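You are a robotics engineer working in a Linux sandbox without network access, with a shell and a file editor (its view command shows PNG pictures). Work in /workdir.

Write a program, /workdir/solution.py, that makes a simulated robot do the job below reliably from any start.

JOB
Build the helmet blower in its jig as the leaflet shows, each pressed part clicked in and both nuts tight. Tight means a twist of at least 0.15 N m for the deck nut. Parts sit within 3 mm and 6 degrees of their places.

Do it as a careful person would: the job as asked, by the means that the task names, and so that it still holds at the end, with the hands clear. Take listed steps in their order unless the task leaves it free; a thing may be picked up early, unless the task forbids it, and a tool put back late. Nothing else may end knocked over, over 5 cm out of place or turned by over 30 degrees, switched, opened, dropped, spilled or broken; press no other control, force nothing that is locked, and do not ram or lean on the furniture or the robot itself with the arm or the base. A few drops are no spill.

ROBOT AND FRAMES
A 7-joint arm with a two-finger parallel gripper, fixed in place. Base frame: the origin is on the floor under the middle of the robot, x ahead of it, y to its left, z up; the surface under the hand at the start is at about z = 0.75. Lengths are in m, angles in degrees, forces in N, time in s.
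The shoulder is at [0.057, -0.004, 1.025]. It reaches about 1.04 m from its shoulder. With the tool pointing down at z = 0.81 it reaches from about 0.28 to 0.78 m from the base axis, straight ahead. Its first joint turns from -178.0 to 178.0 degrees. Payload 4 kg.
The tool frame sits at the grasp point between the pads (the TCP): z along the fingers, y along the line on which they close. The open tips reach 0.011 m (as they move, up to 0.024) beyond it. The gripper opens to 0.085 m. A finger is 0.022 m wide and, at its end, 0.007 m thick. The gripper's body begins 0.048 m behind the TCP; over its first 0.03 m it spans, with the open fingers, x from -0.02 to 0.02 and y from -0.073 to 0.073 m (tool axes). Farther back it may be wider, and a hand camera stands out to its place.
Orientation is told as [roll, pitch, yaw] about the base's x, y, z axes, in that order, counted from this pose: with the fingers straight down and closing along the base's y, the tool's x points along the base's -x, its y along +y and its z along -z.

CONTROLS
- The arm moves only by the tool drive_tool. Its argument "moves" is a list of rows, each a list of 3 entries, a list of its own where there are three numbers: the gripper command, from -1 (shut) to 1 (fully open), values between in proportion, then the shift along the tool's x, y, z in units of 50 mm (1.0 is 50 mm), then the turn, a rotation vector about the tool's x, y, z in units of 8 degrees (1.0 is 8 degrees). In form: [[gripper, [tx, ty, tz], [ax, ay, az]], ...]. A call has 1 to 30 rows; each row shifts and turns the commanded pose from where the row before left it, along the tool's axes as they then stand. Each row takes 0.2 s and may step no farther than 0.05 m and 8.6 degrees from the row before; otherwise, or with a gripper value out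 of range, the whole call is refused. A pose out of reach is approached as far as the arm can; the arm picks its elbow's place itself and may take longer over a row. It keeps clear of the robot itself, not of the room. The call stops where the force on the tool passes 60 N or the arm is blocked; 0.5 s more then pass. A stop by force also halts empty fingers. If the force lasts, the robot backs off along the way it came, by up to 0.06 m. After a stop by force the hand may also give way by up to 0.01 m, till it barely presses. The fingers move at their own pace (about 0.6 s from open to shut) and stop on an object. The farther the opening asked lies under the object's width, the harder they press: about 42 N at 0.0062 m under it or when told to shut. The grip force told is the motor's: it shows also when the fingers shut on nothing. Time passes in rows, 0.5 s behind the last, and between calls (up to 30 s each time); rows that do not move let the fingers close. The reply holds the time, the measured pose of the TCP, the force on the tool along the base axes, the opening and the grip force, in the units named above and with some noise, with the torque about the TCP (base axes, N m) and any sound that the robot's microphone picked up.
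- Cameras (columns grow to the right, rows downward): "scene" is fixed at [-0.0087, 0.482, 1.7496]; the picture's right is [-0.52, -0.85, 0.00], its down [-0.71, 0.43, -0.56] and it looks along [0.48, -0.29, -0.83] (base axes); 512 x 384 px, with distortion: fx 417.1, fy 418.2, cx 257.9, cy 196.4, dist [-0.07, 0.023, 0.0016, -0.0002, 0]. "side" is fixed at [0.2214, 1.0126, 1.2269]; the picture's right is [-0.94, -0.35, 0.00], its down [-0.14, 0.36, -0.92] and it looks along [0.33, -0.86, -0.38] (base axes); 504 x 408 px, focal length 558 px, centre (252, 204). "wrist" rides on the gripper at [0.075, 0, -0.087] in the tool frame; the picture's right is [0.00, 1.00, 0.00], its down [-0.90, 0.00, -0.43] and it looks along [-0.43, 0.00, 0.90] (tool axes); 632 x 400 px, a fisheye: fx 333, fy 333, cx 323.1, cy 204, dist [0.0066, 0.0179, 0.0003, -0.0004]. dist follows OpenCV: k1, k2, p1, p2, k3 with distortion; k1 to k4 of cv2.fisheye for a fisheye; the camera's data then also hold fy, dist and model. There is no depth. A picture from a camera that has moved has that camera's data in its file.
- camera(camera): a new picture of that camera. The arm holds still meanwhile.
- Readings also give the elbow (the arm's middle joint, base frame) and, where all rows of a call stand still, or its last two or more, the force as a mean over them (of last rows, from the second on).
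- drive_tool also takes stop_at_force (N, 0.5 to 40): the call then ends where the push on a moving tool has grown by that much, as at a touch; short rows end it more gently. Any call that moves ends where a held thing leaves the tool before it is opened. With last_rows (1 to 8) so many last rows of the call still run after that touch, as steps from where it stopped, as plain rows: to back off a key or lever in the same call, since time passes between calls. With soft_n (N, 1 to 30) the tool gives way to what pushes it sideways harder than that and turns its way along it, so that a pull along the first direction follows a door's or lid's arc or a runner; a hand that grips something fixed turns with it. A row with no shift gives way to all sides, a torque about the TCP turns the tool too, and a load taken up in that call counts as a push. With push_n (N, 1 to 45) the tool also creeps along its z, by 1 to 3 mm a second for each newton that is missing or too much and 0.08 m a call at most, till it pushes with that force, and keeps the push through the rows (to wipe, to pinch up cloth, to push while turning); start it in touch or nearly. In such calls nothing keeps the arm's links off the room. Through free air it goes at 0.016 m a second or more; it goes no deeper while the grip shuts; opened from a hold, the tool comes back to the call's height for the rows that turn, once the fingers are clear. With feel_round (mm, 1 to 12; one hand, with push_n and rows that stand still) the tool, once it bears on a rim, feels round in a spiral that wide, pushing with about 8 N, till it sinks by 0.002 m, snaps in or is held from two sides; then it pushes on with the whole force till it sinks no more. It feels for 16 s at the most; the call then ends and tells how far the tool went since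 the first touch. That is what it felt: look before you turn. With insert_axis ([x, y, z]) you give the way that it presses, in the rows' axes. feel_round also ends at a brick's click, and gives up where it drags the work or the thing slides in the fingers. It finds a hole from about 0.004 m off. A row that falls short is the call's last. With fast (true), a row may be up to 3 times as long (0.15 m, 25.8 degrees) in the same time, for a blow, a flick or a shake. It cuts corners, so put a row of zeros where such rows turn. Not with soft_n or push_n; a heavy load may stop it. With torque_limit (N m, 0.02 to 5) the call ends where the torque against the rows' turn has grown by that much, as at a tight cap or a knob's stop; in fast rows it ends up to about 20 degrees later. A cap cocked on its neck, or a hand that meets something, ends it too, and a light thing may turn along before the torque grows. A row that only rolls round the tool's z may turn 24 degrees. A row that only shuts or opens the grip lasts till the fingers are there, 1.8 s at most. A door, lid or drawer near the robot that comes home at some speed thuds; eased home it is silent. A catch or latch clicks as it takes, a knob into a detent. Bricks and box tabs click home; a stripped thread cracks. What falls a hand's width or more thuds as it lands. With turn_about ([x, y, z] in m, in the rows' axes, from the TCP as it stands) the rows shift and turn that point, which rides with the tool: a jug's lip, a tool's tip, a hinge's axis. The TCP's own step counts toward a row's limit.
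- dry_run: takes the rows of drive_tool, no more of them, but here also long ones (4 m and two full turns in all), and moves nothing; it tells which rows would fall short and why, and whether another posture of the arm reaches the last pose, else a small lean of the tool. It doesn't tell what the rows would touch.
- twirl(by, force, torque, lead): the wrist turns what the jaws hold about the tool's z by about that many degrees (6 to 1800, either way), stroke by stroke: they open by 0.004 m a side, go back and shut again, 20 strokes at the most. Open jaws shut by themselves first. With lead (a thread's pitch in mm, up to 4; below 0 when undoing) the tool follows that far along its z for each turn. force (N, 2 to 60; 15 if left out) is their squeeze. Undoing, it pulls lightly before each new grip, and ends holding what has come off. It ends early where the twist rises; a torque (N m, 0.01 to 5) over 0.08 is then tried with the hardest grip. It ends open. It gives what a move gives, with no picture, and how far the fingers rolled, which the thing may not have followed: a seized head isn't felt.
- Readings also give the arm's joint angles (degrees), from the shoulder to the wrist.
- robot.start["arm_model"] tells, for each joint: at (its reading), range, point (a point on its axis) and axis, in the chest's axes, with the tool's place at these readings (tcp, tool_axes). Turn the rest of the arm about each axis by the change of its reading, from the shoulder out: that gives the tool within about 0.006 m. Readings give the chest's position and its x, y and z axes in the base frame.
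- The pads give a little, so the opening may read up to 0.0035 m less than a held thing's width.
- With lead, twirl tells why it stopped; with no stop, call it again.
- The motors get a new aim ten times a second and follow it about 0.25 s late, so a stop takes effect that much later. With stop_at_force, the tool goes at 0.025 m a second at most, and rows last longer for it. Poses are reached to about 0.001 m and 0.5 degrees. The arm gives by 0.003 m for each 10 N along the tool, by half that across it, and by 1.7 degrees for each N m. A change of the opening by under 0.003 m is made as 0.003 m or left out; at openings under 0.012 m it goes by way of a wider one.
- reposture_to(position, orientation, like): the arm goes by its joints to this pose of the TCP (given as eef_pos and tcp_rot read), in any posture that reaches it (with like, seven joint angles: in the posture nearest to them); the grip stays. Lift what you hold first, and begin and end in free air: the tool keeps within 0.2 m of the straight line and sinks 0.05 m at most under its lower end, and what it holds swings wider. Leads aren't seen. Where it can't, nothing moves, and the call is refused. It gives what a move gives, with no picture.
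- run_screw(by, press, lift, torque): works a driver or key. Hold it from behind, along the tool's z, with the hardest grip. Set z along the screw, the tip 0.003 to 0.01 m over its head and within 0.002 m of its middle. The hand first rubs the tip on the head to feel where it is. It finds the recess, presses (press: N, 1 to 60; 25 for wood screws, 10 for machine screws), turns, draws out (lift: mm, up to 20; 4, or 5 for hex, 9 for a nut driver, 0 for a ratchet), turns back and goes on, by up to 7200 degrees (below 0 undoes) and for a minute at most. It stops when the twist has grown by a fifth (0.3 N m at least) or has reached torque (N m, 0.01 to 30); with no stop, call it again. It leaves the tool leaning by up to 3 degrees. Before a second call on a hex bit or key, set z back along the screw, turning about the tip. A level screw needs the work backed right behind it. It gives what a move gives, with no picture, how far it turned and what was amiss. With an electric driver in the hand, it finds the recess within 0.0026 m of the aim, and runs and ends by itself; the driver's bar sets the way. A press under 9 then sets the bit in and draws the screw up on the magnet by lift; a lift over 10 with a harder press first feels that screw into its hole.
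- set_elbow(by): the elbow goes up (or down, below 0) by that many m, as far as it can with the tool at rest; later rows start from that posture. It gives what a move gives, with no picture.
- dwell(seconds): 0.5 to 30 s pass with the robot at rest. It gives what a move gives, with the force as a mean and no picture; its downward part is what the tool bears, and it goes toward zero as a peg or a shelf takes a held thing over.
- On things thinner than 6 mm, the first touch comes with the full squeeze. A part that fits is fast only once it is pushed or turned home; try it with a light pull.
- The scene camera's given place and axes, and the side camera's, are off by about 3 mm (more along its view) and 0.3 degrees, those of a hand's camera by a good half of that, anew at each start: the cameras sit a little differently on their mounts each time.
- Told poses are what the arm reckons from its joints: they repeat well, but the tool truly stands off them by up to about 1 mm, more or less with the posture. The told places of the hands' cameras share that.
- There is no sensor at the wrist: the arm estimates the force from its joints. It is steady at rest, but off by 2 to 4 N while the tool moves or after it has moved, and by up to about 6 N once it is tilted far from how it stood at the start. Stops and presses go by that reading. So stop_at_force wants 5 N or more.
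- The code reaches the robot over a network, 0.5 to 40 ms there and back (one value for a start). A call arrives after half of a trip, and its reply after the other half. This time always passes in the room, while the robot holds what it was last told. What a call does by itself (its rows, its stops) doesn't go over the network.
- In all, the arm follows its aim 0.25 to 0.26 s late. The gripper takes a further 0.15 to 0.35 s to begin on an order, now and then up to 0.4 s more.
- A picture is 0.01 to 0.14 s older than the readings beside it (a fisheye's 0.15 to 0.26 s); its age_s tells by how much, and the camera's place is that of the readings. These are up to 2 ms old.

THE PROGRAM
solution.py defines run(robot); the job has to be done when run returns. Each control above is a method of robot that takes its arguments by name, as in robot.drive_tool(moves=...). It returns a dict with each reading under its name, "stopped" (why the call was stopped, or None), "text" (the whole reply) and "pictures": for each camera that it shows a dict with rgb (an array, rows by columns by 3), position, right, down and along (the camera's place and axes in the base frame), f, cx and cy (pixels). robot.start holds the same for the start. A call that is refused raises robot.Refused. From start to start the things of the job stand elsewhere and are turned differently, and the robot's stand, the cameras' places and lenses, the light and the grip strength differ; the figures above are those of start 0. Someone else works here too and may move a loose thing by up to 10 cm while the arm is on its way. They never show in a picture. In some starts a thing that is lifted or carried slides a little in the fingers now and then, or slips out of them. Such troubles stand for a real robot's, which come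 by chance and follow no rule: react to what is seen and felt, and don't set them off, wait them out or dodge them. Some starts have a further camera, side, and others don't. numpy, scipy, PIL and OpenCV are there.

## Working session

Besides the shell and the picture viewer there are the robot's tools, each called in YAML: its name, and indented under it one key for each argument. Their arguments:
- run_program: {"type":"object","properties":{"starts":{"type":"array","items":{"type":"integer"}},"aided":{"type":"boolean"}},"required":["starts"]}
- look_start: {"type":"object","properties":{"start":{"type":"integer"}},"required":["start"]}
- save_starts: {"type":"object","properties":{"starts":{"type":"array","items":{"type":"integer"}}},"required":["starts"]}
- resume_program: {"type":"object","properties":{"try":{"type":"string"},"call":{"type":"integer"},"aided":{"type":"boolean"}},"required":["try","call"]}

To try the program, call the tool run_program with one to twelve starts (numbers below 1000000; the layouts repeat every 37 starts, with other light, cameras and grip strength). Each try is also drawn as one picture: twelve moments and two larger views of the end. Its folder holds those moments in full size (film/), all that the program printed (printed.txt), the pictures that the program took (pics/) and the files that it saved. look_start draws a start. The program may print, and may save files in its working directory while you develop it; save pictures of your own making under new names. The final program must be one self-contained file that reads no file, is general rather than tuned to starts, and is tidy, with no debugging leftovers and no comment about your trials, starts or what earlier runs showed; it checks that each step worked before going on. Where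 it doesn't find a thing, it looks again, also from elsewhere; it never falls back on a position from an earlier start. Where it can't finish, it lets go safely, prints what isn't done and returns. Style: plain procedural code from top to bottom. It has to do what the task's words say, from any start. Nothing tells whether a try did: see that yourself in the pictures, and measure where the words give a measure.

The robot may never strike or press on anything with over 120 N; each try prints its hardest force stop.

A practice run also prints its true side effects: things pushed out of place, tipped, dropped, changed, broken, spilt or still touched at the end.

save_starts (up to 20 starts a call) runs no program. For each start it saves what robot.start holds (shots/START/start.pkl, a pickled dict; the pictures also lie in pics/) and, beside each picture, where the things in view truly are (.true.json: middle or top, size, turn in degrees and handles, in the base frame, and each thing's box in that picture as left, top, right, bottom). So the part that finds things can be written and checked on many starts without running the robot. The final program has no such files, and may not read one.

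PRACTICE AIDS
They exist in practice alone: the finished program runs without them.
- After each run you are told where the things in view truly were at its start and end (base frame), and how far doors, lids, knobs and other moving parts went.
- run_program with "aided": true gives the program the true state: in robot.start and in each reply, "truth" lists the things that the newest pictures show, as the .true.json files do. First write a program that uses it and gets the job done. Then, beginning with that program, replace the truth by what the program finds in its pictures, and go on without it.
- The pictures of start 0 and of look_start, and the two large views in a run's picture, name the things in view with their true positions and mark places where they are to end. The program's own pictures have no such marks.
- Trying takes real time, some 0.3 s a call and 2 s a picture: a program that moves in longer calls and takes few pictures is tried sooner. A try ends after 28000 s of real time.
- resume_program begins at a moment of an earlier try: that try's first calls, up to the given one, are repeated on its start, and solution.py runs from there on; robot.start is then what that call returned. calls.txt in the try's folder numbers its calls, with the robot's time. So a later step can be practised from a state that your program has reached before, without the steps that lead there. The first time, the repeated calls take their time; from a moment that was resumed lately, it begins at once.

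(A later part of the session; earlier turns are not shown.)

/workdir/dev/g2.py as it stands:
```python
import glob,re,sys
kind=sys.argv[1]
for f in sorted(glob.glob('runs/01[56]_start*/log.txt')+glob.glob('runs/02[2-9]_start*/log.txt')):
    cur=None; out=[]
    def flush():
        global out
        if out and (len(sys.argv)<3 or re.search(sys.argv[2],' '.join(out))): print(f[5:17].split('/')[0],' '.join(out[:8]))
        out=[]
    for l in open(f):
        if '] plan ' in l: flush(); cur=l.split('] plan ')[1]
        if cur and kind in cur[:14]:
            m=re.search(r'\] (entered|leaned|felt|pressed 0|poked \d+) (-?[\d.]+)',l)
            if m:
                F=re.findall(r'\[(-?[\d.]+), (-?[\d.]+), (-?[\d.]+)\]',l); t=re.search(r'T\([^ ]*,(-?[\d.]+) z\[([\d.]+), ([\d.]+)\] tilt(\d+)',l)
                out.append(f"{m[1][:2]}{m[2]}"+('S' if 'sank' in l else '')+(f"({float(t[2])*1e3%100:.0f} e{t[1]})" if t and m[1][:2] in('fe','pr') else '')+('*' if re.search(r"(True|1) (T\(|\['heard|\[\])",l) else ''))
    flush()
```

```bash
cd /workdir; cat dev/pics.py; python3 dev/pics.py 022_start202 3 1 159 161 164 2>&1 | tail -3; ls runs/022_start202/pics | tail -8; egrep -a "^\[(15[89]|16[0-4]) " runs/022_start202/log.txt | cut -c1-260; grep -a "find timer" runs/022_start202/log.txt | cut -c1-300
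```

```text
# pics.py run cols scale call... : wrist pictures by call number
import sys,glob,pickle,cv2,numpy as np
d='/workdir/runs/'+sys.argv[1]; cols=int(sys.argv[2]); sc=float(sys.argv[3])
L=pickle.load(open(d+'/looks.pkl','rb')); fs=sorted(glob.glob(d+'/pics/*wrist.png'))[-len(L):]; calls=np.array([l['call'] for l in L]); ims=[]
for c in sys.argv[4:]:
    k=int(np.abs(calls-int(c)).argmin()); im=cv2.resize((255*(cv2.imread(fs[k])/255.)**0.75).astype(np.uint8),None,fx=sc,fy=sc,interpolation=cv2.INTER_AREA)
    cv2.putText(im,str(calls[k]),(4,16),0,0.6,(0,255,255),2); ims.append(im)
while len(ims)%cols: ims.append(ims[0]*0)
cv2.imwrite('/workdir/tmp/a.png',np.vstack([np.hstack(ims[i:i+cols]) for i in range(0,len(ims),cols)]))
176_wrist.json
176_wrist.png
190_wrist.json
190_wrist.png
192_wrist.json
192_wrist.png
195_wrist.json
195_wrist.png
[162 277s 476r] measure 0.37(385.8,-99.5,7.0 yaw31.7 tilt81.4) 0.43(385.8,-99.5,6.8 yaw31.7 tilt81.7)
[162 277s 476r] measure 0.33(386.0,-99.2,5.7 yaw31.5 tilt80.3) 0.40(385.9,-99.2,5.7 yaw31.5 tilt80.5)
[162 277s 476r] measure 0.37(417.7,-79.8,12.7 yaw-148.3 tilt98.6) 0.43(417.7,-79.8,12.6 yaw-148.2 tilt98.9)
[162 277s 476r] measure 0.32(417.8,-79.8,11.3 yaw-148.9 tilt97.2) 0.36(417.9,-80.1,12.0 yaw-149.1 tilt97.7)
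[162 277s 476r] inspect timer 0.43 (417.7,-79.8,12.6 yaw-148.2 tilt98.9) moved [-1.5 1.4 39.0 2.2 179.8 -0.4] T(7.8,30.1,-4.0 z[0.75, 0.784] tilt82 yaw-11.0)
[162 277s 477r] plan timer bench c3.4 w22 tipz13.3 m5/5 lean52/48 wrist-15/59 to(240.0,-230.0,-6.0 yaw14.9 tilt0.0)
[164 285s 486r] hover 0.41 [-1.3 -0.6 -2.0 0.1 -0.3 0.0] T(8.9,27.7,-4.0 z[0.75, 0.784] tilt82 yaw-11.0)
[38 52s 98r] find timer 0.59/0.68(384.2,-98.6,5.7 yaw32.0 tilt81.3)
```

View /workdir/tmp/a.png

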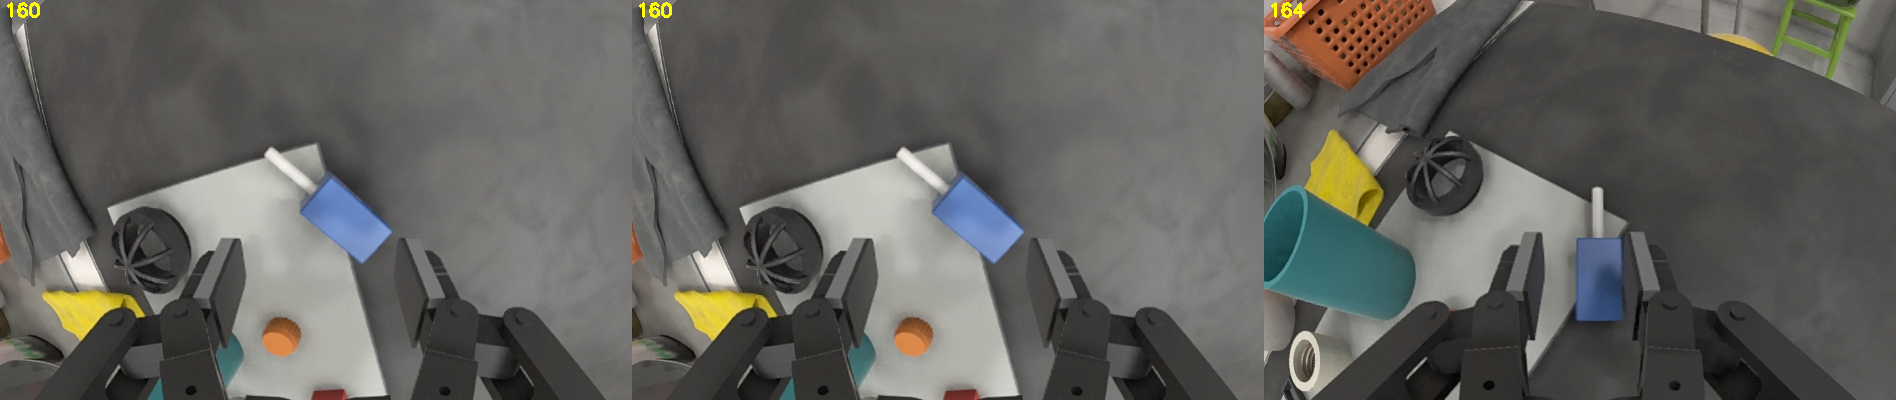

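```bash
cd /workdir; cat src/47_detect.py | sed -n '/^def look_alikes/,/^def /p'; cat src/40_vision.py | sed -n '/^def fit(/,/^def calibrate/p'; python3 dev/g2.py prop | awk '{$1=""; print}' | sed -E 's/ +/ /g; s/en[0-9.]+ le[0-9.]+/RIM/' | cut -c1-70 | sort | awk 'NR%2==0' | paste - - | cut -c1-160
```

```text
def look_alikes(kind, T):
    """The pose and those that are easily taken for it."""
    body = shift(0, 0, SHAPES[kind]["solids"][0][2:4].mean())
    others = {"deck": [turn("z", 180)], "timer": [turn("z", 90)]}.get(kind, [])
    if kind in ("timer", "motor") and T[2, 2] < 0.99:
        others += [INVERTED] + [INVERTED @ other for other in others]
    return [T] + [T @ body @ other @ inv(body) for other in others]


def ways_to_rest(model, T):
def fit(model, guess, views, prior, blockers=(), spans=(6, 4, 3, 2, 1.5, 1.5), axes=np.eye(3)):
    """Draws a model from a guessed pose onto the edges in the views; prior is its leeway along and about the axes.
    Returns the pose and the share of the model's edges that the pictures bear out."""
    frame = pose(apply(guess, model["middle"]), axes)
    x, T, share = np.zeros(6), guess, 0.0
    for span in spans:
        rows = []
        for view in views:
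            points, tangents = edges_in_view(model, T, view, list(blockers))
            if len(points) > 8:
                points = apply(T, points)
                miss, weight, slope = edge_equations(view, points, tangents @ T[:3, :3].T, span)
                arm = points - apply(T, model["middle"])
                rows.append(np.c_[slope @ axes, np.cross(arm, slope) @ axes, miss, weight])
        if not rows:
            return guess, 0.0
        rows = np.vstack(rows)
        step = robust_step(rows[:, :6], rows[:, 6], rows[:, 7] * min(1.0, 150 / len(rows)), prior, x, span)
        share = borne_out(rows[:, 7] * np.exp(-(rows[:, 6] - rows[:, :6] @ step) ** 2), rows[:, :3] @ axes.T)
        x += step
        T = frame @ twist(x) @ inv(frame) @ guess
    return T, share


def calibrate_camera(views, guess):
 RIM fe-0.6S(19 e-2.1) pr-1.4(18 e-1.9) po-1.0*	 RIM fe0.3S(19 e-1.0) pr-0.6(18 e-0.9) po-0.8*
 RIM fe0.8S(19 e-0.4) pr-0.6(18 e-0.8)*	 RIM fe1.4S(19 e0.0) pr0.6(18 e0.2) po-0.6*
 RIM fe7.2(28 e-2.0) pr7.2(28 e-2.0) po-23.8 po-29.3	 RIM pr0.7(18 e0.4) pr-0.4(18 e-0.7)*
 RIM pr0.7(19 e-0.7) pr-0.3(18 e-0.7)*	 RIM pr0.8(18 e0.4) pr-0.2(18 e-0.6)*
 RIM pr0.8(19 e-0.4) pr0.4(18 e0.2) po-0.6*	 RIM pr0.8(19 e-0.7) pr0.7(19 e-0.8) po-0.6*
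 RIM pr1.0(18 e0.6) pr0.9(18 e0.5) po-0.7*	 RIM pr1.0(19 e-0.2) pr0.7(19 e0.5) po-0.6*
 RIM pr1.1 pr0.9 po-0.8*	 RIM pr1.1(19 e-0.2) pr0.8(18 e0.5) po-0.4*
 RIM pr1.2(18 e1.0) pr0.1(18 e-0.1)*	 RIM pr1.2(19 e-0.1) pr1.0(19 e0.7) po-0.9*
 RIM pr1.2(19 e-0.3) pr0.9(18 e0.4) po-0.8*	 RIM pr1.4(19 e0.3) pr1.2(19 e0.1) po-0.4*
 RIM pr1.7(19 e0.3) pr1.5(19 e0.1) po-0.4*	 en0.4 pr0.1(19 e-1.2) po-0.7*
 en0.7 pr-0.7(18 e-0.8)*	 en0.8 pr-0.4(18 e-0.5)*
 en0.8 pr0.3(19 e0.2) po0.3*	 en0.9 pr-0.4(18 e-0.5)*
 en1.0 pr-0.2(18 e-0.6)*	 en1.0 pr0.6(19 e-0.5) po-0.8*
 en1.0 pr0.6(19 e0.3) po-0.7*	 en1.0 pr0.8(19 e-0.6) po-0.7*
 en1.0 pr0.8(19 e0.7) po-0.5*	 en1.0 pr0.9(19 e-0.5) po-0.6*
 en1.0 pr1.0(19 e-0.1) po-0.8*	 en1.0 pr1.0(19 e1.0) po-0.6*
 en1.1 pr-0.3(18 e-0.7)*	 en1.1 pr0.0(18 e-0.2)*
 en1.1 pr0.1(18 e0.1)*	 en1.1 pr0.6(18 e0.3) po-0.6*
 en1.1 pr0.7(19 e-0.6) po-0.5*	 en1.1 pr0.7(19 e0.4) po-0.4*
 en1.1 pr0.8(19 e-0.8) po-0.8*	 en1.1 pr0.9(19 e-0.5) po-0.5*
 en1.1 pr0.9(19 e-0.8) po-1.5*	 en1.1 pr1.0(19 e0.7) po-0.5*
 en1.2 pr0.7(19 e-0.7) po-0.6*	 en1.2 pr0.8(19 e0.4) po-0.8*
 en1.2 pr0.9(18 e0.5) po-0.9*	 en1.2 pr0.9(19 e0.5) po-0.4*
 en1.2 pr1.0(19 e-0.7) po-1.5*	 en1.3 pr-0.0(18 e-0.3)*
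 en1.3 pr-0.3(18 e-0.4)*	 en1.3 pr-0.3(18 e-0.6)*
 en1.3 pr0.6(18 e0.1) po-0.8*	 en1.3 pr0.7(18 e0.3) po-0.5*
 en1.3 pr0.9(19 e-0.3) po-0.2*	 en1.4 pr0.7(18 e0.7) po-0.8*
 en1.4 pr0.9(19 e0.7) po-0.8*	 en1.4 pr1.1(19 e0.7) po-0.6*
 en1.5 pr-0.1(18 e-0.4)*	 en1.5 pr0.3(18 e-0.1)*
 en1.5 pr0.9(19 e0.5) po-0.9*	 en1.6 pr-0.1(18 e-0.7)*
 en1.6 pr0.3(18 e-0.2)*	 en1.6 pr1.0(19 e0.7) po-0.5*
 en1.6 pr1.1(18 e0.5) po-1.4*	 en1.6 pr1.2(19 e0.0) po-0.5*
 en1.7 pr0.1(18 e-0.1)*	 en1.7 pr0.4(18 e0.3)*
 en1.7 pr0.8(18 e0.5) po-1.1*	 en1.8 pr0.2(18 e-0.3)*
 en2.8 pr1.3(18 e1.0)*	
```

```bash
cd /workdir && wc -l src/* && cat src/70_handle.py
```

```text
  195 src/10_geometry.py
  132 src/20_models.py
  172 src/30_arm.py
  215 src/40_vision.py
   58 src/45_search.py
  244 src/47_detect.py
  119 src/48_fallen.py
   84 src/50_travel.py
   95 src/60_survey.py
  224 src/65_plan.py
  246 src/70_handle.py
  177 src/75_fit.py
  159 src/90_job.py
 2120 total


# ---------------------------------------------------------------- looking closely

def close_views(target, reach, skip, number=2):
    """Pictures of a spot from near by, from sides as different as the arm allows."""
    outward = np.cross(-UP, np.r_[unit(target[:2] - S.shoulder[:2]), 0])
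    bodies, blockers = surroundings(), blockers_near(target, skip)
    around = target + reach * np.array([(0.7, 0, 0), (-0.7, 0, 0), (0, 0.7, 0), (0, -0.7, 0), (0, 0, 0)])
    points, options = hand_points(round(S.opening / MM))[::2], []
    for wrist, lean in itertools.product(range(-120, 121, 30), (0, 14, 28, 42)):
        for far in max(0.16, 0.12 + 0.9 * reach) + np.arange(0, 0.17, 0.02):
            goal = camera_pose(target, far, tool_at(target, wrist, np.radians(lean) * outward))
            if np.isfinite(strain(goal)) and gap(apply(goal, points), bodies, 0.018) >= 0.018:
                eye, hid = apply(goal, CAMERA_AT), np.zeros(len(around), bool)
                for T, prisms in blockers:
                    hid |= hidden(prisms, apply(inv(T), around), apply(inv(T), eye))
                options.append((strain(goal) + 10 * far + 3 * hid.mean() + lean / 100, goal, unit(eye - target)))
                break
    views, taken = [], []
    while options and len(views) < number:
        costs = [cost + 0.2 * abs(lean_and_wrist(goal)[1] - lean_and_wrist(S.aim)[1]) / 90
                 + sum(max(0, 48 - angle_between(way, other)) for other in taken) / 12 for cost, goal, way in options]
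        _, goal, way = options.pop(int(np.argmin(costs)))
        travel(goal)
        views.append(look())
        taken.append(way)
    return views


def shaft_hole_contrast(T, views):
    """How much darker than its surroundings the timer shaft's hole would be, if the deck stood at T."""
    ring = np.array([(np.cos(a), np.sin(a), 0) for a in np.arange(8) * np.pi / 4])
    points = apply(T, (np.r_[TIMER_AT, 44] + np.vstack([1.2 * ring, 6 * ring])) * MM)
    total = 0.0
    for view in views:
        if in_sight(view, points, [(T, SHAPES["deck"]["solids"])]).all():
            grey = sample(view["image"], project(view, apply(inv(view["T"]), points))[None])[0].mean(1)
            total += grey[8:].mean() - grey[:8].mean()
    return total


def measure(kind, guess, views, blockers):
    """Fits a part near a guessed pose, resting on what is under it unless it clearly does not: (share, pose)."""
    model = SHAPES[kind]
    free, free_share = fit(model, guess, views, leeway(3, 5), blockers)
    skin, flat = apply(inv(S.jig) @ free, model["skin"]), level(kind, free)
    options = [(0.8 * free_share, raised(free, max(0.0, ground(skin).min() - skin[:, 2].min())))]
    for rest in ways_to_rest(model, flat):
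        tipped = angle_between(rest[2, :3], flat[2, :3]) > 1
        prior = leeway((2, 2, 0.5), (2, 2, 3)) if tipped else leeway((2, 2, 0.01), (0.01, 0.01, 3))
        rest, share = fit(model, rest, views, prior, blockers, (3, 2, 1.5, 1.5))
        if abs(rest[2, 3] - free[2, 3]) < 3.5 * MM and angle_between(rest[2, :3], free[2, :3]) < 5:
            share = max(share, 0.8 * free_share + 0.15 * share)
        options.append((0.95 * share if tipped else share, rest))
    log("measure", *[f"{s:.2f}" + brief(T) for s, T in options])  #D
    return max(options, key=lambda item: item[0])


def check_neighbours(view, part):
    """Notes the other loose parts that the view should show and does not."""
    eye = view["T"][:3, 3]
    for other in loose_parts():
        model = SHAPES[other.kind]
        middle = apply(other.T, model["middle"])
        if other is not part and not other.faint and norm(middle - eye) < 0.33:
            blockers = blockers_near(middle, [other.name])
            if share_in_sight(model, other.T, view, blockers) > 0.85:
                score = slide(model, other.T, [view], grid(2 * MM, 1 * MM), blockers).max()
                other.missed = other.missed or score < 0.38
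                if score < 0.38: log("MISSED", other.name, round(score, 2), brief(other.T), against_truth(other, other.T))  #D


def second_opinion(part, views):
    """The pose, if any, that close views suggest for a fallen part when all attitudes are tried again."""
    known, part.T = part.T, None
    for view in views:
        view["new"] = new_edges(view)
    _, T = match_any_attitude(part.kind, apply(known, SHAPES[part.kind]["middle"]), views)
    part.T = known
    return [] if T is None else [T]


def inspect(part):
    """Measures where a loose part rests, and forgets its place if it is not there."""
    model = SHAPES[part.kind]
    middle = apply(part.T, model["middle"])
    set_opening(0.06)
    views = close_views(middle, model["reach"], [part.name], 4 if part.askew else 2)
    blockers = blockers_near(middle, [part.name])
    guesses = look_alikes(part.kind, best_match(model, [part.T], views, grid(8 * MM, 0.75 * MM), blockers)[0][1])
    if part.askew:
        guesses += second_opinion(part, views)
    found = [measure(part.kind, T, views, blockers) for T in guesses]
    share, T = max(found, key=lambda item: shaft_hole_contrast(item[1], views) if part.kind == "deck" else item[0])
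    log("inspect", part.name, round(share, 2), brief(T), "moved", small(inv(part.T) @ T), against_truth(part, T))  #D
    if share > 0.28 and colour_share(part.kind, T, views, blockers) > 0.3:
        part.faint = part.faint or (part.missed and norm(apply(T, model["middle"]) - middle) < 2 * MM)
        part.T, part.missed = T, False
        for view in views:
            check_neighbours(view, part)
    else:
        lose(part, middle)


def lose(part, spot):
    part.T, part.last_seen = None, spot
    part.parked = part.way_known = part.missed = part.askew = False


def locate(part):
    """Makes sure of a loose part's place, searching for it where need be."""
    for _ in range(4):
        searched = part.T is None
        if searched:
            search_for(part)
        inspect(part)
        if part.T is not None:
            return
        if searched:
            S.mistaken.append((part.kind, part.last_seen))
    raise Stuck("the " + part.name + " can not be found")


def loose_parts():
    return [part for part in S.parts if not part.fixed and part.T is not None]


def missed_parts():
    return [part for part in loose_parts() if part.missed]


# ---------------------------------------------------------------- taking and putting down

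def height_to_clear(part, tool):
    """How far the open hand has to rise from that pose for its tips to be over the part."""
    tips = apply(tool, hand_points(round(S.opening / MM)))[:, 2].min()
    return max(apply(part.T, SHAPES[part.kind]["skin"])[:, 2].max() - tips, 0.005) + 0.01


def way_out():
    """Waypoints that lift the held part, with a step aside if something is in the way of going straight up."""
    points, bodies = apply(S.aim, carried_points()), things([S.held.host])
    way = np.array([(0.5, 0.5, 0.004), (1, 1, 0.008), (1, 1, 0.016), (1, 1, 0.024), (1, 1, 0.032), (1, 1, 0.04)])

    def tightness(aside):
        return sum(1 * MM - gap(points + step, bodies, 1 * MM) for step in way * np.r_[aside, 1]) + 0.1 * norm(aside)

    if tightness(np.zeros(2)) < 1 * MM:
        return [within_reach(raised(S.aim, 0.02))]
    aside = min(grid(0.012, 0.003)[:, :2], key=tightness)
    log("way out", aside / MM, tightness(aside) / MM, tightness(np.zeros(2)) / MM)  #D
    return [within_reach(shift(*aside, rise) @ S.aim) for rise in (0.008, 0.04)]


def last_look(part):
    """Checks from right over a part that it and its neighbours are still there, and refines its place."""
    model, view, blockers = SHAPES[part.kind], look(), blockers_near(part.T[:3, 3], [part.name])
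    if share_in_sight(model, part.T, view, blockers) > 0.2:
        T, share = fit(model, part.T, [view], leeway((2, 2, 0.05), (0.01, 0.01, 2)), blockers)
        moved = apply(T, model["middle"]) - apply(part.T, model["middle"])
        log("hover", round(share, 2), small(inv(part.T) @ T), against_truth(part, T))  #D
        if share < 0.22 or norm(moved) > 3 * MM:
            raise Trouble("the " + part.name + " is no longer where it was")
        part.T = shift(*moved) @ part.T if is_round(part.kind) else T
    check_neighbours(view, part)
    if missed_parts():
        S.grasps_tried.pop()
        raise Trouble("the " + missed_parts()[0].name + " is not seen where it was")


def pick_up(part, plan):
    part.T, part.has_lain = plan.T, part.has_lain or tilt_of(part) >= 45
    S.opening = min(plan.width + 2 * plan.margin, WIDEST)
    hover = height_to_clear(part, part.T @ plan.G)
    travel(within_reach(raised(part.T @ plan.G, hover)), settle=3)
    S.grasps_tried.append(part.T @ plan.G)
    last_look(part)
    grasp = part.T @ plan.G
    if not move(raised(grasp, hover - 0.005)) or feel_toward(grasp, 8, 0.005):
        raise Trouble("the fingers met something on the way down to the " + part.name)
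    set_opening(plan.width - 0.009)
    log("grip", round(S.width / MM, 2), "of", plan.width / MM, S.reply["grip_force"], small(inv(grasp) @ S.tool))  #D
    if not -0.0045 < S.width - plan.width < 0.0015:
        set_opening(plan.width + 2 * plan.margin)
        raise Trouble("the " + part.name + " is not gripped as it should be")
    along_pads = untwist(inv(S.tool) @ grasp) * [1, 0, 1, 0, 1, 0]
    S.held, S.hold, S.plan, S.grip_width = part, twist(along_pads) @ inv(plan.G), plan, S.width
    if not move(*way_out(), step=0.008):
        raise Trouble("the " + part.name + " did not come up")
    S.grasps_tried.clear()


def still_held():
    return S.width > S.grip_width - 0.004


def check_hold():
    if not still_held():
        raise Trouble("the " + S.held.name + " slipped out of the fingers")


def tool_for(target):
    return target @ inv(S.hold)


def rise_over(part):
    move(within_reach(raised(S.aim, height_to_clear(part, S.tool) + 0.015)), step=0.012)


def let_go():
    part = S.held
    part.T, part.askew, S.held = S.tool @ S.hold, False, None
    set_opening(S.plan.width + 2 * S.plan.end_margin)
    rise_over(part)


def put_down():
    part, goal = S.held, tool_for(S.plan.P)
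    travel(raised(goal, 0.012))
    check_hold()
    feel_toward(raised(goal, -0.003), 6, 0.002)
    log("put", round(over(goal) / MM, 1), S.reply["ft_force"], bool(S.reply["stopped"]), against_truth(part, S.plan.P))  #D
    let_go()
    part.T, part.parked = S.plan.P, True
    part.spots.append(apply(part.T, SHAPES[part.kind]["middle"]))
    if S.plan.leads_to == "topple":
        lose(part, S.plan.P[:3, 3])


def free_the_hand():
    """After a trouble: notes what the hand has lost, rises, and sets down what it still holds."""
    part = S.held
    for _ in range(2):
        drive([S.aim] * 3)
        if S.held is not None and not still_held():
            lose(part, S.tool[:3, 3])
            S.held = None
        move(within_reach(raised(S.aim, 0.03)), step=0.012)
    if S.held is not None:
        plan, bodies = S.plan, surroundings()
        places = [(cost + tool_cost(P @ plan.G), P) for cost, P in parking_places(part, plan.P)]
        roomy = (P for cost, P in sorted(places, key=lambda item: item[0]) if np.isfinite(cost)
                 and np.isfinite(room_for_hand(P @ plan.G, plan.width, bodies, (P, SHAPES[part.kind]))[0]))
        plan.P = next(roomy, plan.T)
        put_down()
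```

```bash
cd /workdir && cat src/75_fit.py
```

```text
# ---------------------------------------------------------------- fitting parts

CLICKS_IN = ("motor", "fan", "timer", "cutout", "wheel", "duct", "guard", "prop")
CATCH = 0.0013  # how high the guard rides on the duct's catch before it clicks
# The opening with which the fingertips bear on each kind's top, and that top's height (mm).
TOPS = {"motor": (12, 28), "fan": (0, 21.5), "filter": (0, 47.7), "timer": (13, 39.8), "cutout": (0, 27.7), "deck": (43, 59),
        "nut": (0, 12), "wheel": (0, 13.7), "heater": (29, 30), "duct": (47, 90), "guard": (0, 34.5), "prop": (0, 85.2)}
NUT = 0.022


def on_trial(part):
    """The duct looks the same both ways up and clicks in for good either way, but only its top has a catch for the guard.
    Once it has lain on its side, it and the guard are first set in lightly, to feel for that catch."""
    return part.kind in ("duct", "guard") and named("duct").has_lain and not named("duct").way_known


def is_to_click(part):
    return part.kind in CLICKS_IN and not on_trial(part)


def line_up(part):
    """Brings the held part just over its seat, by a close look at what takes it. Returns the seated tool pose."""
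    host, P = named(part.host), S.plan.P
    if feel_toward(raised(tool_for(P), part.depth + 0.006), 8, 0.005):
        move(raised(S.aim, 0.004))
    drive([S.aim] * 2)
    check_hold()
    blockers = blockers_near(P[:3, 3], [host.name]) + [(S.tool @ S.hold, SHAPES[part.kind]["solids"])]
    model, view = SHAPES[host.kind], look()
    T, share = fit(model, host.T, [view], leeway((1, 1, 0.1), (0.01, 0.01, 0.2)), blockers, (3, 2, 1.5, 1.5))
    log("host", round(share, 2), small(inv(host.T) @ T), round(share_in_sight(model, host.T, view, blockers), 2))  #D
    if share < 0.15 and share_in_sight(model, host.T, view, blockers) > 0.25:
        raise Trouble("the " + host.name + " is not seen where it was")
    goal = tool_for(T @ inv(host.T) @ P if share > 0.25 else P)
    move(raised(goal, over(goal)), settle=1)
    return goal


def enter(part, attempt):
    """Lowers the held part into its seat and pushes it in as hard as the grip safely bears.
    Returns how far over the seat it then is."""
    goal = line_up(part)
    log("lined", small(inv(raised(goal, over(goal))) @ S.tool), against_truth(part, S.tool @ S.hold))  #D
    feel_toward(raised(goal, 0.002 if part.kind == "nut" else -0.002), 6)
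    log("entered", round(over(goal) / MM, 1), "of", part.depth / MM, small(inv(goal) @ S.tool), S.reply["ft_force"], S.clicks, against_truth(part, S.tool @ S.hold))  #D
    if over(goal) > part.depth - 0.0015:
        push_down(8)
        push_down(0)
        log("leaned", round(over(goal) / MM, 1), S.reply["ft_force"], S.clicks)  #D
    if over(goal) > part.depth - 0.0015:
        drive([S.aim] * 2, push_n=8, feel_round=2.5 + attempt, insert_axis=(-S.tool[2, :3]).tolist())
        log("felt", round(over(goal) / MM, 1), small(inv(goal) @ S.tool), S.reply["text"].split("\n")[-2:], S.clicks, against_truth(part, S.tool @ S.hold))  #D
    before = np.inf
    while part.kind != "nut" and S.clicks < 1 and -0.002 < over(goal) < before - 0.001:
        before = over(goal)
        push_down(17 if is_to_click(part) else 8)
        log("pressed", 0, round(over(goal) / MM, 1), small(inv(goal) @ S.tool), S.reply["ft_force"], S.clicks, against_truth(part, S.tool @ S.hold))  #D
    push_down(0)
    check_hold()
    return over(goal)


def insert(part):
    """Puts the held part into its seat and lets go of it there. Returns how far over the seat it is."""
    travel(raised(tool_for(S.plan.P), part.approach))
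    S.clicks = min(S.clicks, 0)
    for attempt in range(3):
        height = enter(part, attempt)
        if S.clicks > 0 or height < part.depth - 0.0017:
            part.seated, part.home = True, S.plan.P
            let_go()
            part.T = raised(part.T, part.home[2, 3] - part.T[2, 3])
            return height
        move(raised(S.aim, 0.008), step=0.004)
    raise Trouble("the " + part.name + " does not go in")


def poke(part, force):
    """Presses on a seated part's top with the fingertips. Returns how far the part then stands over its seat."""
    opening, top = np.array(TOPS[part.kind]) * MM
    set_opening(opening)
    spot, bodies = part.T[:3, 3] + (top + fingertip(opening)) * UP, surroundings([part.name])
    points, now = hand_points(round(opening / MM)), lean_and_wrist(S.aim)[1]
    tools = [tool_at(spot, wrist) for wrist in sorted(range(-130, 131, 10), key=lambda wrist: abs(wrist - now))]
    goal = max(tools, key=lambda T: gap(apply(T, points), bodies, 0.006))
    travel(raised(goal, SHAPES[part.kind]["skin"][:, 2].max() - top + part.depth + 0.004))
    feel_toward(raised(goal, -GIVE * force - 0.008), force, 0.002 if force > 6 else 0.0015)
    log("touched", round(over(goal) / MM, 1), S.reply["ft_force"])  #D
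    push_down(7)
    height = over(goal)
    log("poked", force, round(height / MM, 1), small(inv(goal) @ S.tool), S.reply["ft_force"], bool(S.reply["stopped"]), S.clicks, heard(), against_truth(part, part.T))  #D
    rise_over(part)
    return height


def turn_over_later(part):
    part.T, part.way_known = turned_over(part.kind, part.T), True
    part.seated = part.parked = False


def judge_duct(guard, height):
    """Ends the trial: the duct is the right way up if the guard rides on its catch. The guard comes off again."""
    duct = named("duct")
    duct.fixed = guard.seated = guard.parked = False
    duct.way_known = True
    if height < CATCH / 2:
        turn_over_later(duct)
    log("JUDGED", "upright" if duct.seated else "inverted", round(height / MM, 2), against_truth(duct, duct.T))  #D


def press_home(part):
    """Presses a seated part till it clicks, if it is to, and feels whether it sits as low as it should."""
    for force in (28, 40) if is_to_click(part) else (6,):
        height = poke(part, force)
        if S.clicks > 0:
            return
    if abs(height) > 0.003:
        part.seated, part.askew = False, True
        raise Trouble("the " + part.name + " does not sit right")
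    if part.kind == "cutout" and part.turnovers < 2:
        part.turnovers += 1
        turn_over_later(part)
        raise Trouble("the cutout is taken to be upside down, as there was no click")
    if on_trial(part):
        part.T = raised(part.T, height)
        if part.kind == "guard":
            judge_duct(part, height)


def grip_nut(part, wrist, squeeze):
    """Takes a new grip on a nut on its stud, from that turn of the wrist."""
    set_opening(NUT + 0.006)
    roll(lean_and_wrist(S.aim)[1] - wrist)
    tips = max(0.0055, 0.009 - 0.0006 * part.strokes)
    if not move(tool_at(part.T[:3, 3] + (tips + fingertip(NUT)) * UP, wrist), step=0.008, settle=1):
        raise Trouble("the hand can not get round the " + part.name)
    set_opening(NUT - squeeze)
    log("shut", part.strokes, round(S.width / MM, 1), S.reply["grip_force"], S.reply["ft_force"], against_truth(part, part.T))  #D
    gone, in_the_way = S.width < NUT - 0.003, S.width > NUT + 0.003
    if gone or in_the_way:
        set_opening(NUT + 0.006)
        if gone or part.strokes == 0:
            part.seated, part.askew, part.strokes = False, True, 0
        raise Trouble("the " + part.name + " is not between the fingers as it should be")


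def withstands_twist():
    """Turns the gripped nut on a little. It is tight if its corners force the fingers apart instead of following them."""
    narrowest = S.width
    for _ in range(6):
        roll(12)
        narrowest = min(narrowest, S.width)
        log("twist", round(S.width / MM, 2), S.reply["grip_force"], S.reply["wrist_torque"][2], heard())  #D
        if S.width > narrowest + 0.0008:
            return True
    return False


def screw_down(part):
    """Runs a nut that rests on its stud down, stroke by stroke, till it is tight and lies on the deck."""
    set_opening(NUT + 0.006)
    travel(tool_at(part.T[:3, 3] + (0.03 + fingertip(NUT)) * UP, 119))
    tight = False
    while not tight and part.strokes < 18:
        grip_nut(part, 119, 0.0035)
        drive([raised(S.aim, -0.001)])
        roll(238)
        part.strokes += 1
        if part.strokes >= 10:
            grip_nut(part, -40, 0.0055)
            tight = withstands_twist()
    set_opening(NUT + 0.006)
    rise_over(part)
    if not tight or abs(poke(part, 6)) > 0.003:
        raise Stuck("the " + part.name + " does not come tight on the deck")
```

```bash
cd /workdir && cat src/90_job.py src/65_plan.py
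```

```text
# ---------------------------------------------------------------- the job

def list_parts():
    """The leaflet's steps: each part, the part that takes it, its seat there and how deep it goes in (mm)."""
    steps = [("motor", "motor", "base", (0, 0, FLOOR), 8), ("fan", "fan", "base", (0, 0, 35), 11)]
    steps += [(side + " filter", "filter", "base", (*at, FLOOR), 12) for side, at in zip(("right", "left"), SLOTS)]
    steps += [("timer", "timer", "base", (*TIMER_AT, FLOOR), 8), ("cutout", "cutout", "base", (*CUTOUT_AT, FLOOR), 8),
              ("deck", "deck", "base", (0, 0, RIM), 14)]
    steps += [(side + " nut", "nut", "deck", (*at, 44), 8.3) for side, at in zip(("right", "left"), STUDS)]
    steps += [("timer wheel", "wheel", "deck", (*TIMER_AT, 45), 10), ("heater ring", "heater", "deck", (0, 0, 44), 15),
              ("duct", "duct", "deck", (0, 0, 44), 15), ("guard", "guard", "duct", (0, 0, 82.3), 7.7)]
    steps += [("prop " + str(k + 1), "prop", "deck", (*at, 44), 9) for k, at in enumerate(CORNERS)]
    for name, kind, host, seat, depth in steps:
        part = new_part(name, kind)
        part.host, part.seat, part.depth = host, shift(*np.array(seat) * MM), depth * MM
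        part.approach = {"deck": 65, "duct": 42}.get(kind, depth + 15) * MM


def find_jig():
    """Finds the jig roughly from the fixed camera and then with the wrist camera. Returns the views of the bench."""
    picture = S.robot.start["pictures"]["scene"]
    for aside in (0.4, -0.5, 0.0):
        _, S.jig = guess_jig(make_view(picture))
        unwind(apply(S.jig, (-0.25, 0, 0)))
        views = survey(WHOLE_BENCH)
        jig = find_base(views)
        if jig is not None:
            S.jig = jig
            return views
        unwind(np.array([0.1, aside, 0.0]))
        picture = S.robot.camera(camera="scene")["pictures"]["scene"]
    raise Stuck("the jig can not be found")


def look_round():
    """Finds the jig and the parts."""
    views = find_jig()
    base = new_part("base", "base", S.jig, fixed=True)
    close = circle_round(0.012, 0.225)
    base.T = S.jig = calibrate_camera(close, S.jig)
    for view in views:
        view["T"] = view["told"] @ S.mount
    S.earlier = [bare(view) for view in views + close]
    del close
    find_parts(views)
    if any(part.T is None for part in S.parts):
        find_parts(views + survey(WHOLE_BENCH_AGAIN, (-60, -120, -90)))
    log("not found", [p.name for p in S.parts if p.T is None])  #D


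def take_nearest(part):
    """Of the loose parts of one kind, lets the one nearest to the robot stand for this step."""
    alike = [other for other in loose_parts() if other.kind == part.kind]
    if alike:
        other = min(alike, key=lambda item: norm(item.T[:2, 3] - S.shoulder[:2]))
        for key in ("T", "parked", "last_seen", "missed", "faint", "askew"):
            vars(part)[key], vars(other)[key] = vars(other)[key], vars(part)[key]


def clear_a_neighbour(part):
    """Moves away one of the loose parts that stand nearest to this one."""
    skin = apply(part.T, SHAPES[part.kind]["skin"])
    near = [(gap(skin, [(other.T, SHAPES[other.kind])], 0.08), other) for other in loose_parts() if other is not part]
    for far, other in sorted(near, key=lambda item: item[0]):
        if far < 0.08 and not other.parked:
            locate(other)
            plan = next_move(other, to_seat=False)
            log("plan neighbour", other.name, describe(plan))  #D
            if plan:
                pick_up(other, plan)
                put_down()
                return
    raise Stuck("the " + part.name + " can not be gripped where it is")


def transfer(part):
    """Takes a loose part to its seat, or a step toward that. Returns whether it is known to be home."""
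    locate(part)
    for other in missed_parts():
        locate(other)
    plan = next_move(part, to_seat=named(part.host).fixed)
    log("plan", part.name, describe(plan))  #D
    if plan is None:
        clear_a_neighbour(part)
        return False
    pick_up(part, plan)
    if plan.leads_to != "seat":
        put_down()
        return False
    height = insert(part)
    return S.clicks > 0 if part.kind in CLICKS_IN else part.kind != "nut" and abs(height) < 0.0015


def fit_part(part):
    """Brings a part home, or puts it aside if the part that takes it is not yet home."""
    take_nearest(part)
    hand_is_free = True
    for _ in range(20):
        try:
            if not hand_is_free:
                free_the_hand()
                hand_is_free = True
            if not part.seated:
                part.fixed = transfer(part)
            if part.seated and not part.fixed:
                (screw_down if part.kind == "nut" else press_home)(part)
                part.fixed = part.seated
        except Trouble as trouble:
            print("Trying again:", trouble)
            log("TROUBLE", trouble, S.reply["stopped"])  #D
            hand_is_free = False
        if part.fixed:
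            part.T = part.T if on_trial(part) else part.home
            part.clicked, S.clicks = S.clicks > 0, 0
        if part.fixed or part.parked and not named(part.host).fixed:
            return
    raise Stuck("the " + part.name + " could not be fitted")


def parts_to_fit():
    return [part for part in S.parts if not part.fixed]


def build():
    while parts_to_fit():
        part = parts_to_fit()[0]
        checkpoint(part)  #D
        fit_part(part)
        if part.kind == "deck":
            remember_the_deck()


def leave():
    """Sets down what the hand may still hold and takes it clear."""
    for _ in range(3):
        try:
            free_the_hand()
            break
        except Trouble as trouble:
            print("Trying again:", trouble)
    move(within_reach(raised(S.aim, 0.05)))


def run(robot):
    begin(robot)
    list_parts()
    try:
        look_round()
        build()
    except (Stuck, Trouble) as reason:
        print("Stopped:", reason)
        log("STUCK", reason)  #D
    leave()
    not_done = [part.name + " (seated, but no click heard)" * part.fixed for part in S.parts
                if not part.fixed or part.kind in CLICKS_IN and not part.clicked]
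    print("Not done: " + ", ".join(not_done) if not_done else "The blower is built.")
    log("FINISHED", [p.name for p in S.parts if not p.fixed])  #D


# ---------------------------------------------------------------- choosing grasps

# Where each kind is gripped (mm): its width between the pads, the yaw of the closing line from its y axis
# (None: round), half the face's breadth, and the heights between which the face lies.
GRIPS = {
    "motor": [(29.6, None, 0, 1, 27.5)],
    "fan": [(18, None, 0, 11, 20.3)],
    "filter": [(70, 0, 6, 0, 48), (12, 90, 35, 0, 48)],
    "timer": [(20, 0, 11, 0, 40), (22, 90, 10, 0, 40)],
    "cutout": [(14, 0, 12, 0, 28), (24, 90, 7, 0, 28)],
    "deck": [(50, None, 0, 44, 59)],
    "nut": [(22, None, 0, 0, 12)],
    "wheel": [(23, None, 0, 0, 10.2)],
    "heater": [(41.5, None, 0, 0, 30)],
    "duct": [(57, None, 0, 0, 90)],
    "guard": [(56.6, None, 0, 7.7, 18.8)],
    "prop": [(17.6, None, 0, 75.5, 80.4)],
}
GRIPS_WHEN_FALLEN = {"timer": [(5.8, None, 0, 42, 68)], "prop": [(13, None, 0, 20, 62)],
                     "fan": [(53.5, 90 + k * 360 / 7, 12, 1.4, 9.9) for k in range(7)]}
# Squat parts fall upright by themselves when they are let go on their foot's edge, tilted so many degrees.
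TOPPLES = {"fan": 60, "guard": 40, "nut": 35, "wheel": 35, "heater": 30}


def is_round(kind):
    return KINDS[kind].spin < 90


def grasps(kind, T, tilts, fine):
    """The ways to grip a kind that rests at T, tilted so many degrees from its axis: (cost, width, tool in its frame).
    With fine there are more of them, also off the middle of the pads."""
    first_yaw = heading(np.cross(T[2, :3], UP)) - 90 if abs(T[2, 2]) < 0.998 else 0.0
    all_round = first_yaw + np.arange(0, 360, 10 if fine else 15)
    for width, yaw, breadth, z0, z1 in GRIPS[kind] + (GRIPS_WHEN_FALLEN.get(kind, []) if T[2, 2] < 0.9 else []):
        across, up = np.meshgrid(np.linspace(-breadth, breadth, 15 if breadth else 1), np.linspace(z0, z1, 25))
        face = np.c_[across.ravel(), 0 * up.ravel(), up.ravel()] * MM
        tip = fingertip(width * MM)
        for tilt, aside in itertools.product(tilts, (0, -4, 4, -7, 7) if fine else (0,)):
            yaws = [a for a in (all_round if yaw is None else (yaw, yaw + 180))
                    if abs((T @ turn("z", a))[2, 1]) < 0.55 and (T @ turn("z", a) @ turn("y", tilt))[2, 2] > 0.33]
            heights = np.linspace(z0, z1, 3 + min(int((z1 - z0) / 5), 7))[::1 if abs(tilt) <= 90 else -1]
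            if tilt % 180 == 0:
                places = [(heights[-1], bite) for bite in (5, 6.5, 8, 9.5, 11, 13, 16, 20, 25, 30) if bite < z1 - z0 + 10]
            else:
                places = itertools.product(heights[1:], (0, 2.5, 5, 8, 12))
            for height, bite in places if yaws else []:
                G = shift(0, 0, height * MM) @ turn("y", tilt) @ DOWN @ shift(aside * MM, 0, bite * MM - tip)
                on_pad = apply(inv(G), face)
                on_pad = on_pad[(np.abs(on_pad[:, 0]) < 10 * MM) & (on_pad[:, 2] < tip - 0.5 * MM) & (on_pad[:, 2] > tip - 0.036)]
                lever = norm(on_pad.std(0)) if len(on_pad) > 3 else 0.0
                if lever > 1.1 * MM and on_pad[:, 2].min() < tip - 3.5 * MM:
                    cost = 4 * MM / lever + min(abs(tilt), 180 - abs(tilt)) / 90 + abs(aside) / 10 + 2 * (width < 10)
                    for a in yaws:
                        yield cost + 3 * abs((T @ turn("z", a))[2, 1]), width * MM, turn("z", a) @ G


def room_for_hand(tool, width, bodies, own):
    """(cost, margin): how tight it is to come down onto a grasp with the fingers a margin wider on each side."""
    best = (np.inf, None)
    points = apply(tool, hand_points(round(width / MM)))
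    shut = gap(points, bodies, 0.006)
    if shut < 0.8 * MM or gap(points, [own], 0.001) < -1.2 * MM:
        return best
    for margin in (5 * MM, 3 * MM, 2 * MM):
        points = apply(tool, hand_points(round(min(width + 2 * margin, WIDEST) / MM)))
        low = points[points[:, 2] < points[:, 2].min() + 0.06]
        points = np.vstack([points] + [low[::2] + rise * UP for rise in (0.008, 0.02, 0.04)])
        room = min(shut, gap(points, bodies, 0.006), gap(points, [own], 0.006) + 0.5 * MM)
        if room > 0.8 * MM:
            best = min(best, (3 * MM / room + 2 * MM / margin - 0.9, margin), key=lambda item: item[0])
        if room >= min(shut, margin):
            break
    return best


def tool_cost(tool):
    lean, wrist = lean_and_wrist(tool)
    return 2 * strain(tool) + 0.5 * norm(lean) ** 2


def failures_near(tool):
    """How often a grasp much like this one has just failed."""
    return sum(norm(tool[:3, 3] - other[:3, 3]) < 0.008 and norm(tool[:3, :3] - other[:3, :3]).max() < 0.4
               for other in S.grasps_tried)


def either_way_up(part):
    return KINDS[part.kind].flips and not part.way_known


def turned_over(kind, T):
    middle = shift(*SHAPES[kind]["middle"])
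    return T @ middle @ INVERTED @ inv(middle)


def plan_transfer(part, targets, tilts, fine):
    """The best grasp to take the part from where it rests to one of the (cost, pose) targets, or None."""
    model, bodies, known = SHAPES[part.kind], surroundings([part.name]), {}

    def room(tool, width, T):
        key = (np.round(tool[:3] * 2000).astype(int).tobytes(), width)
        if key not in known:
            known[key] = room_for_hand(tool, width, bodies, (T, model))
        return known[key]

    def ends(G):
        """The target poses for this grasp with the arm's cost there, cheapest first."""
        spun = inv(turn("z", heading(G[:2, 1]))) if is_round(part.kind) else np.eye(4)
        key = np.round((spun @ G)[:3, :3], 2).tobytes()
        if key not in known:
            known[key] = sorted(((cost + tool_cost(P @ spun @ G), k) for k, (cost, P) in enumerate(targets)))[:12]
        return [(cost, targets[k][1] @ spun) for cost, k in known[key] if np.isfinite(cost)]

    options = []
    for T in [part.T, turned_over(part.kind, part.T)][:1 + either_way_up(part)]:
        for cost, width, G in grasps(part.kind, T, tilts, fine):
            cost += tool_cost(T @ G) + 0.8 * failures_near(T @ G)
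            if np.isfinite(cost) and ends(G):
                options.append((cost + ends(G)[0][0], cost, T, width, G))
    best = types.SimpleNamespace(cost=9.0)
    for least, cost, T, width, G in sorted(options, key=lambda option: option[0])[:6000]:
        if least > best.cost - 0.1:
            break
        tight, margin = room(T @ G, width, T)
        for end_cost, P in ends(G):
            if cost + tight + end_cost > best.cost - 0.1:
                break
            end_tight, end_margin = room(P @ G, width, P)
            if cost + tight + end_cost + end_tight < best.cost and np.isfinite(strain(P @ G)):
                best = types.SimpleNamespace(cost=cost + tight + end_cost + end_tight, T=T, G=G, P=P, width=width,
                                             margin=margin, end_margin=end_margin)
    return best if best.cost < 9.0 else None


def seat_of(part):
    return named(part.host).T @ part.seat


def seats(part):
    step = 15 if is_round(part.kind) else KINDS[part.kind].spin
    return [(0.0, seat_of(part) @ turn("z", yaw)) for yaw in np.arange(0, 360, step)]


def parking_places(part, rest, nearest=0.36):
    """Free spots on the bench's front strip, with the part turned as rest and at all yaws."""
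    model, others, out = SHAPES[part.kind], things([part.name]), []
    here = S.tool[:3, 3] if part is S.held else part.T[:3, 3]
    for x, y in itertools.product(np.arange(-0.48, 0.49, 0.06), (-0.17, -0.23)):
        spot = apply(S.jig, (x, y - max(0.0, model["reach"] - 0.085), 0))
        far = norm(spot[:2] - S.shoulder[:2])
        if nearest < far < 0.66 and gap(spot[None], others, 0.2) > model["reach"] + 0.05:
            used = sum(norm((spot - other)[:2]) < 0.04 for other in part.spots[1:])
            out.append((2 * norm(spot - here) + 3 * abs(far - 0.52) + 0.4 * used, spot))
    poses = []
    for cost, spot in sorted(out, key=lambda item: item[0])[:8]:
        T = settled(model, pose(spot, rest[:3, :3]) @ shift(*-model["middle"]))
        poses += [(cost, shift(*spot) @ turn("z", yaw) @ shift(*-spot) @ T) for yaw in range(0, 360, 20)]
    return poses


def tilt_of(part):
    tilt = angle_between(part.T[:3, 2], UP)
    return min(tilt, 180 - tilt) if either_way_up(part) else tilt


def handy_to_stand_up(part):
    """Parking places where the part lies on its side, in line with the robot."""
    if is_round(part.kind) or tilt_of(part) >= 135:
        rests = [FLAT @ turn("z", spin) for spin in range(0, 360, 180 if is_round(part.kind) else 90)]
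    else:
        rests = [level(part.kind, part.T)]
    poses = []
    for rest in rests:
        for cost, P in parking_places(part, rest, 0.49):
            off = angle_between(P[:2, 2], S.shoulder[:2] - P[:2, 3])
            if (min(off, 180 - off) if either_way_up(part) else off) < 25:
                poses.append((cost, P))
    return poses


def both_ways(*tilts):
    return sorted({sign * tilt for tilt in tilts for sign in (1, -1)}, key=abs)


def ways_on(part, to_seat, fine):
    """The moves that bring a part nearer to its seat, best first: (what it leads to, targets, tilts of the tool)."""
    tilt = tilt_of(part)
    if tilt < 4 and to_seat and on_the_bench(part.kind, part.T):
        yield "seat", seats(part), [0]
        yield "seat", seats(part), both_ways(11, 22)
    if 45 <= tilt < 135:
        yield "bench", parking_places(part, UPRIGHT), both_ways(48, 55, 62, 69)
    if tilt >= 45 and part.kind in TOPPLES:
        on_edge = [place for lean in both_ways(TOPPLES[part.kind]) for place in parking_places(part, turn("x", lean))]
        yield "topple", on_edge, both_ways(62, 76, 90, 104, 111, 118, 125)
    if tilt >= 135 and part.kind != "fan":
        yield "bench", handy_to_stand_up(part), both_ways(118, 125, 132, 139, 146)
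    if fine or not part.parked:
        if tilt < 45:
            yield "bench", parking_places(part, UPRIGHT), both_ways(0, 11, 22, 33) + both_ways(6, 16) * fine
        elif tilt < 135:
            yield "bench", handy_to_stand_up(part), both_ways(90, 75, 105, 60, 120)
        else:
            yield "bench", parking_places(part, INVERTED, 0.49), [180] + both_ways(169, 158)
    if fine and not on_the_bench(part.kind, part.T):
        yield "topple", parking_places(part, part.T), both_ways(*range(0, 181, 15))


def next_move(part, to_seat=True):
    """A plan that takes the part to its seat or else to a spot from which that is easier; None if there is none."""
    for fine in (False, True):
        plans = []
        for leads_to, targets, tilts in ways_on(part, to_seat, fine):
            plan = plan_transfer(part, targets, tilts, fine)
            if plan:
                plan.leads_to = leads_to
                if plan.cost < 4.8 or part.parked or fine:
                    return plan
                plans.append((plan.cost + len(plans), plan))
        if plans:
            return min(plans, key=lambda item: item[0])[1]
    return None
```

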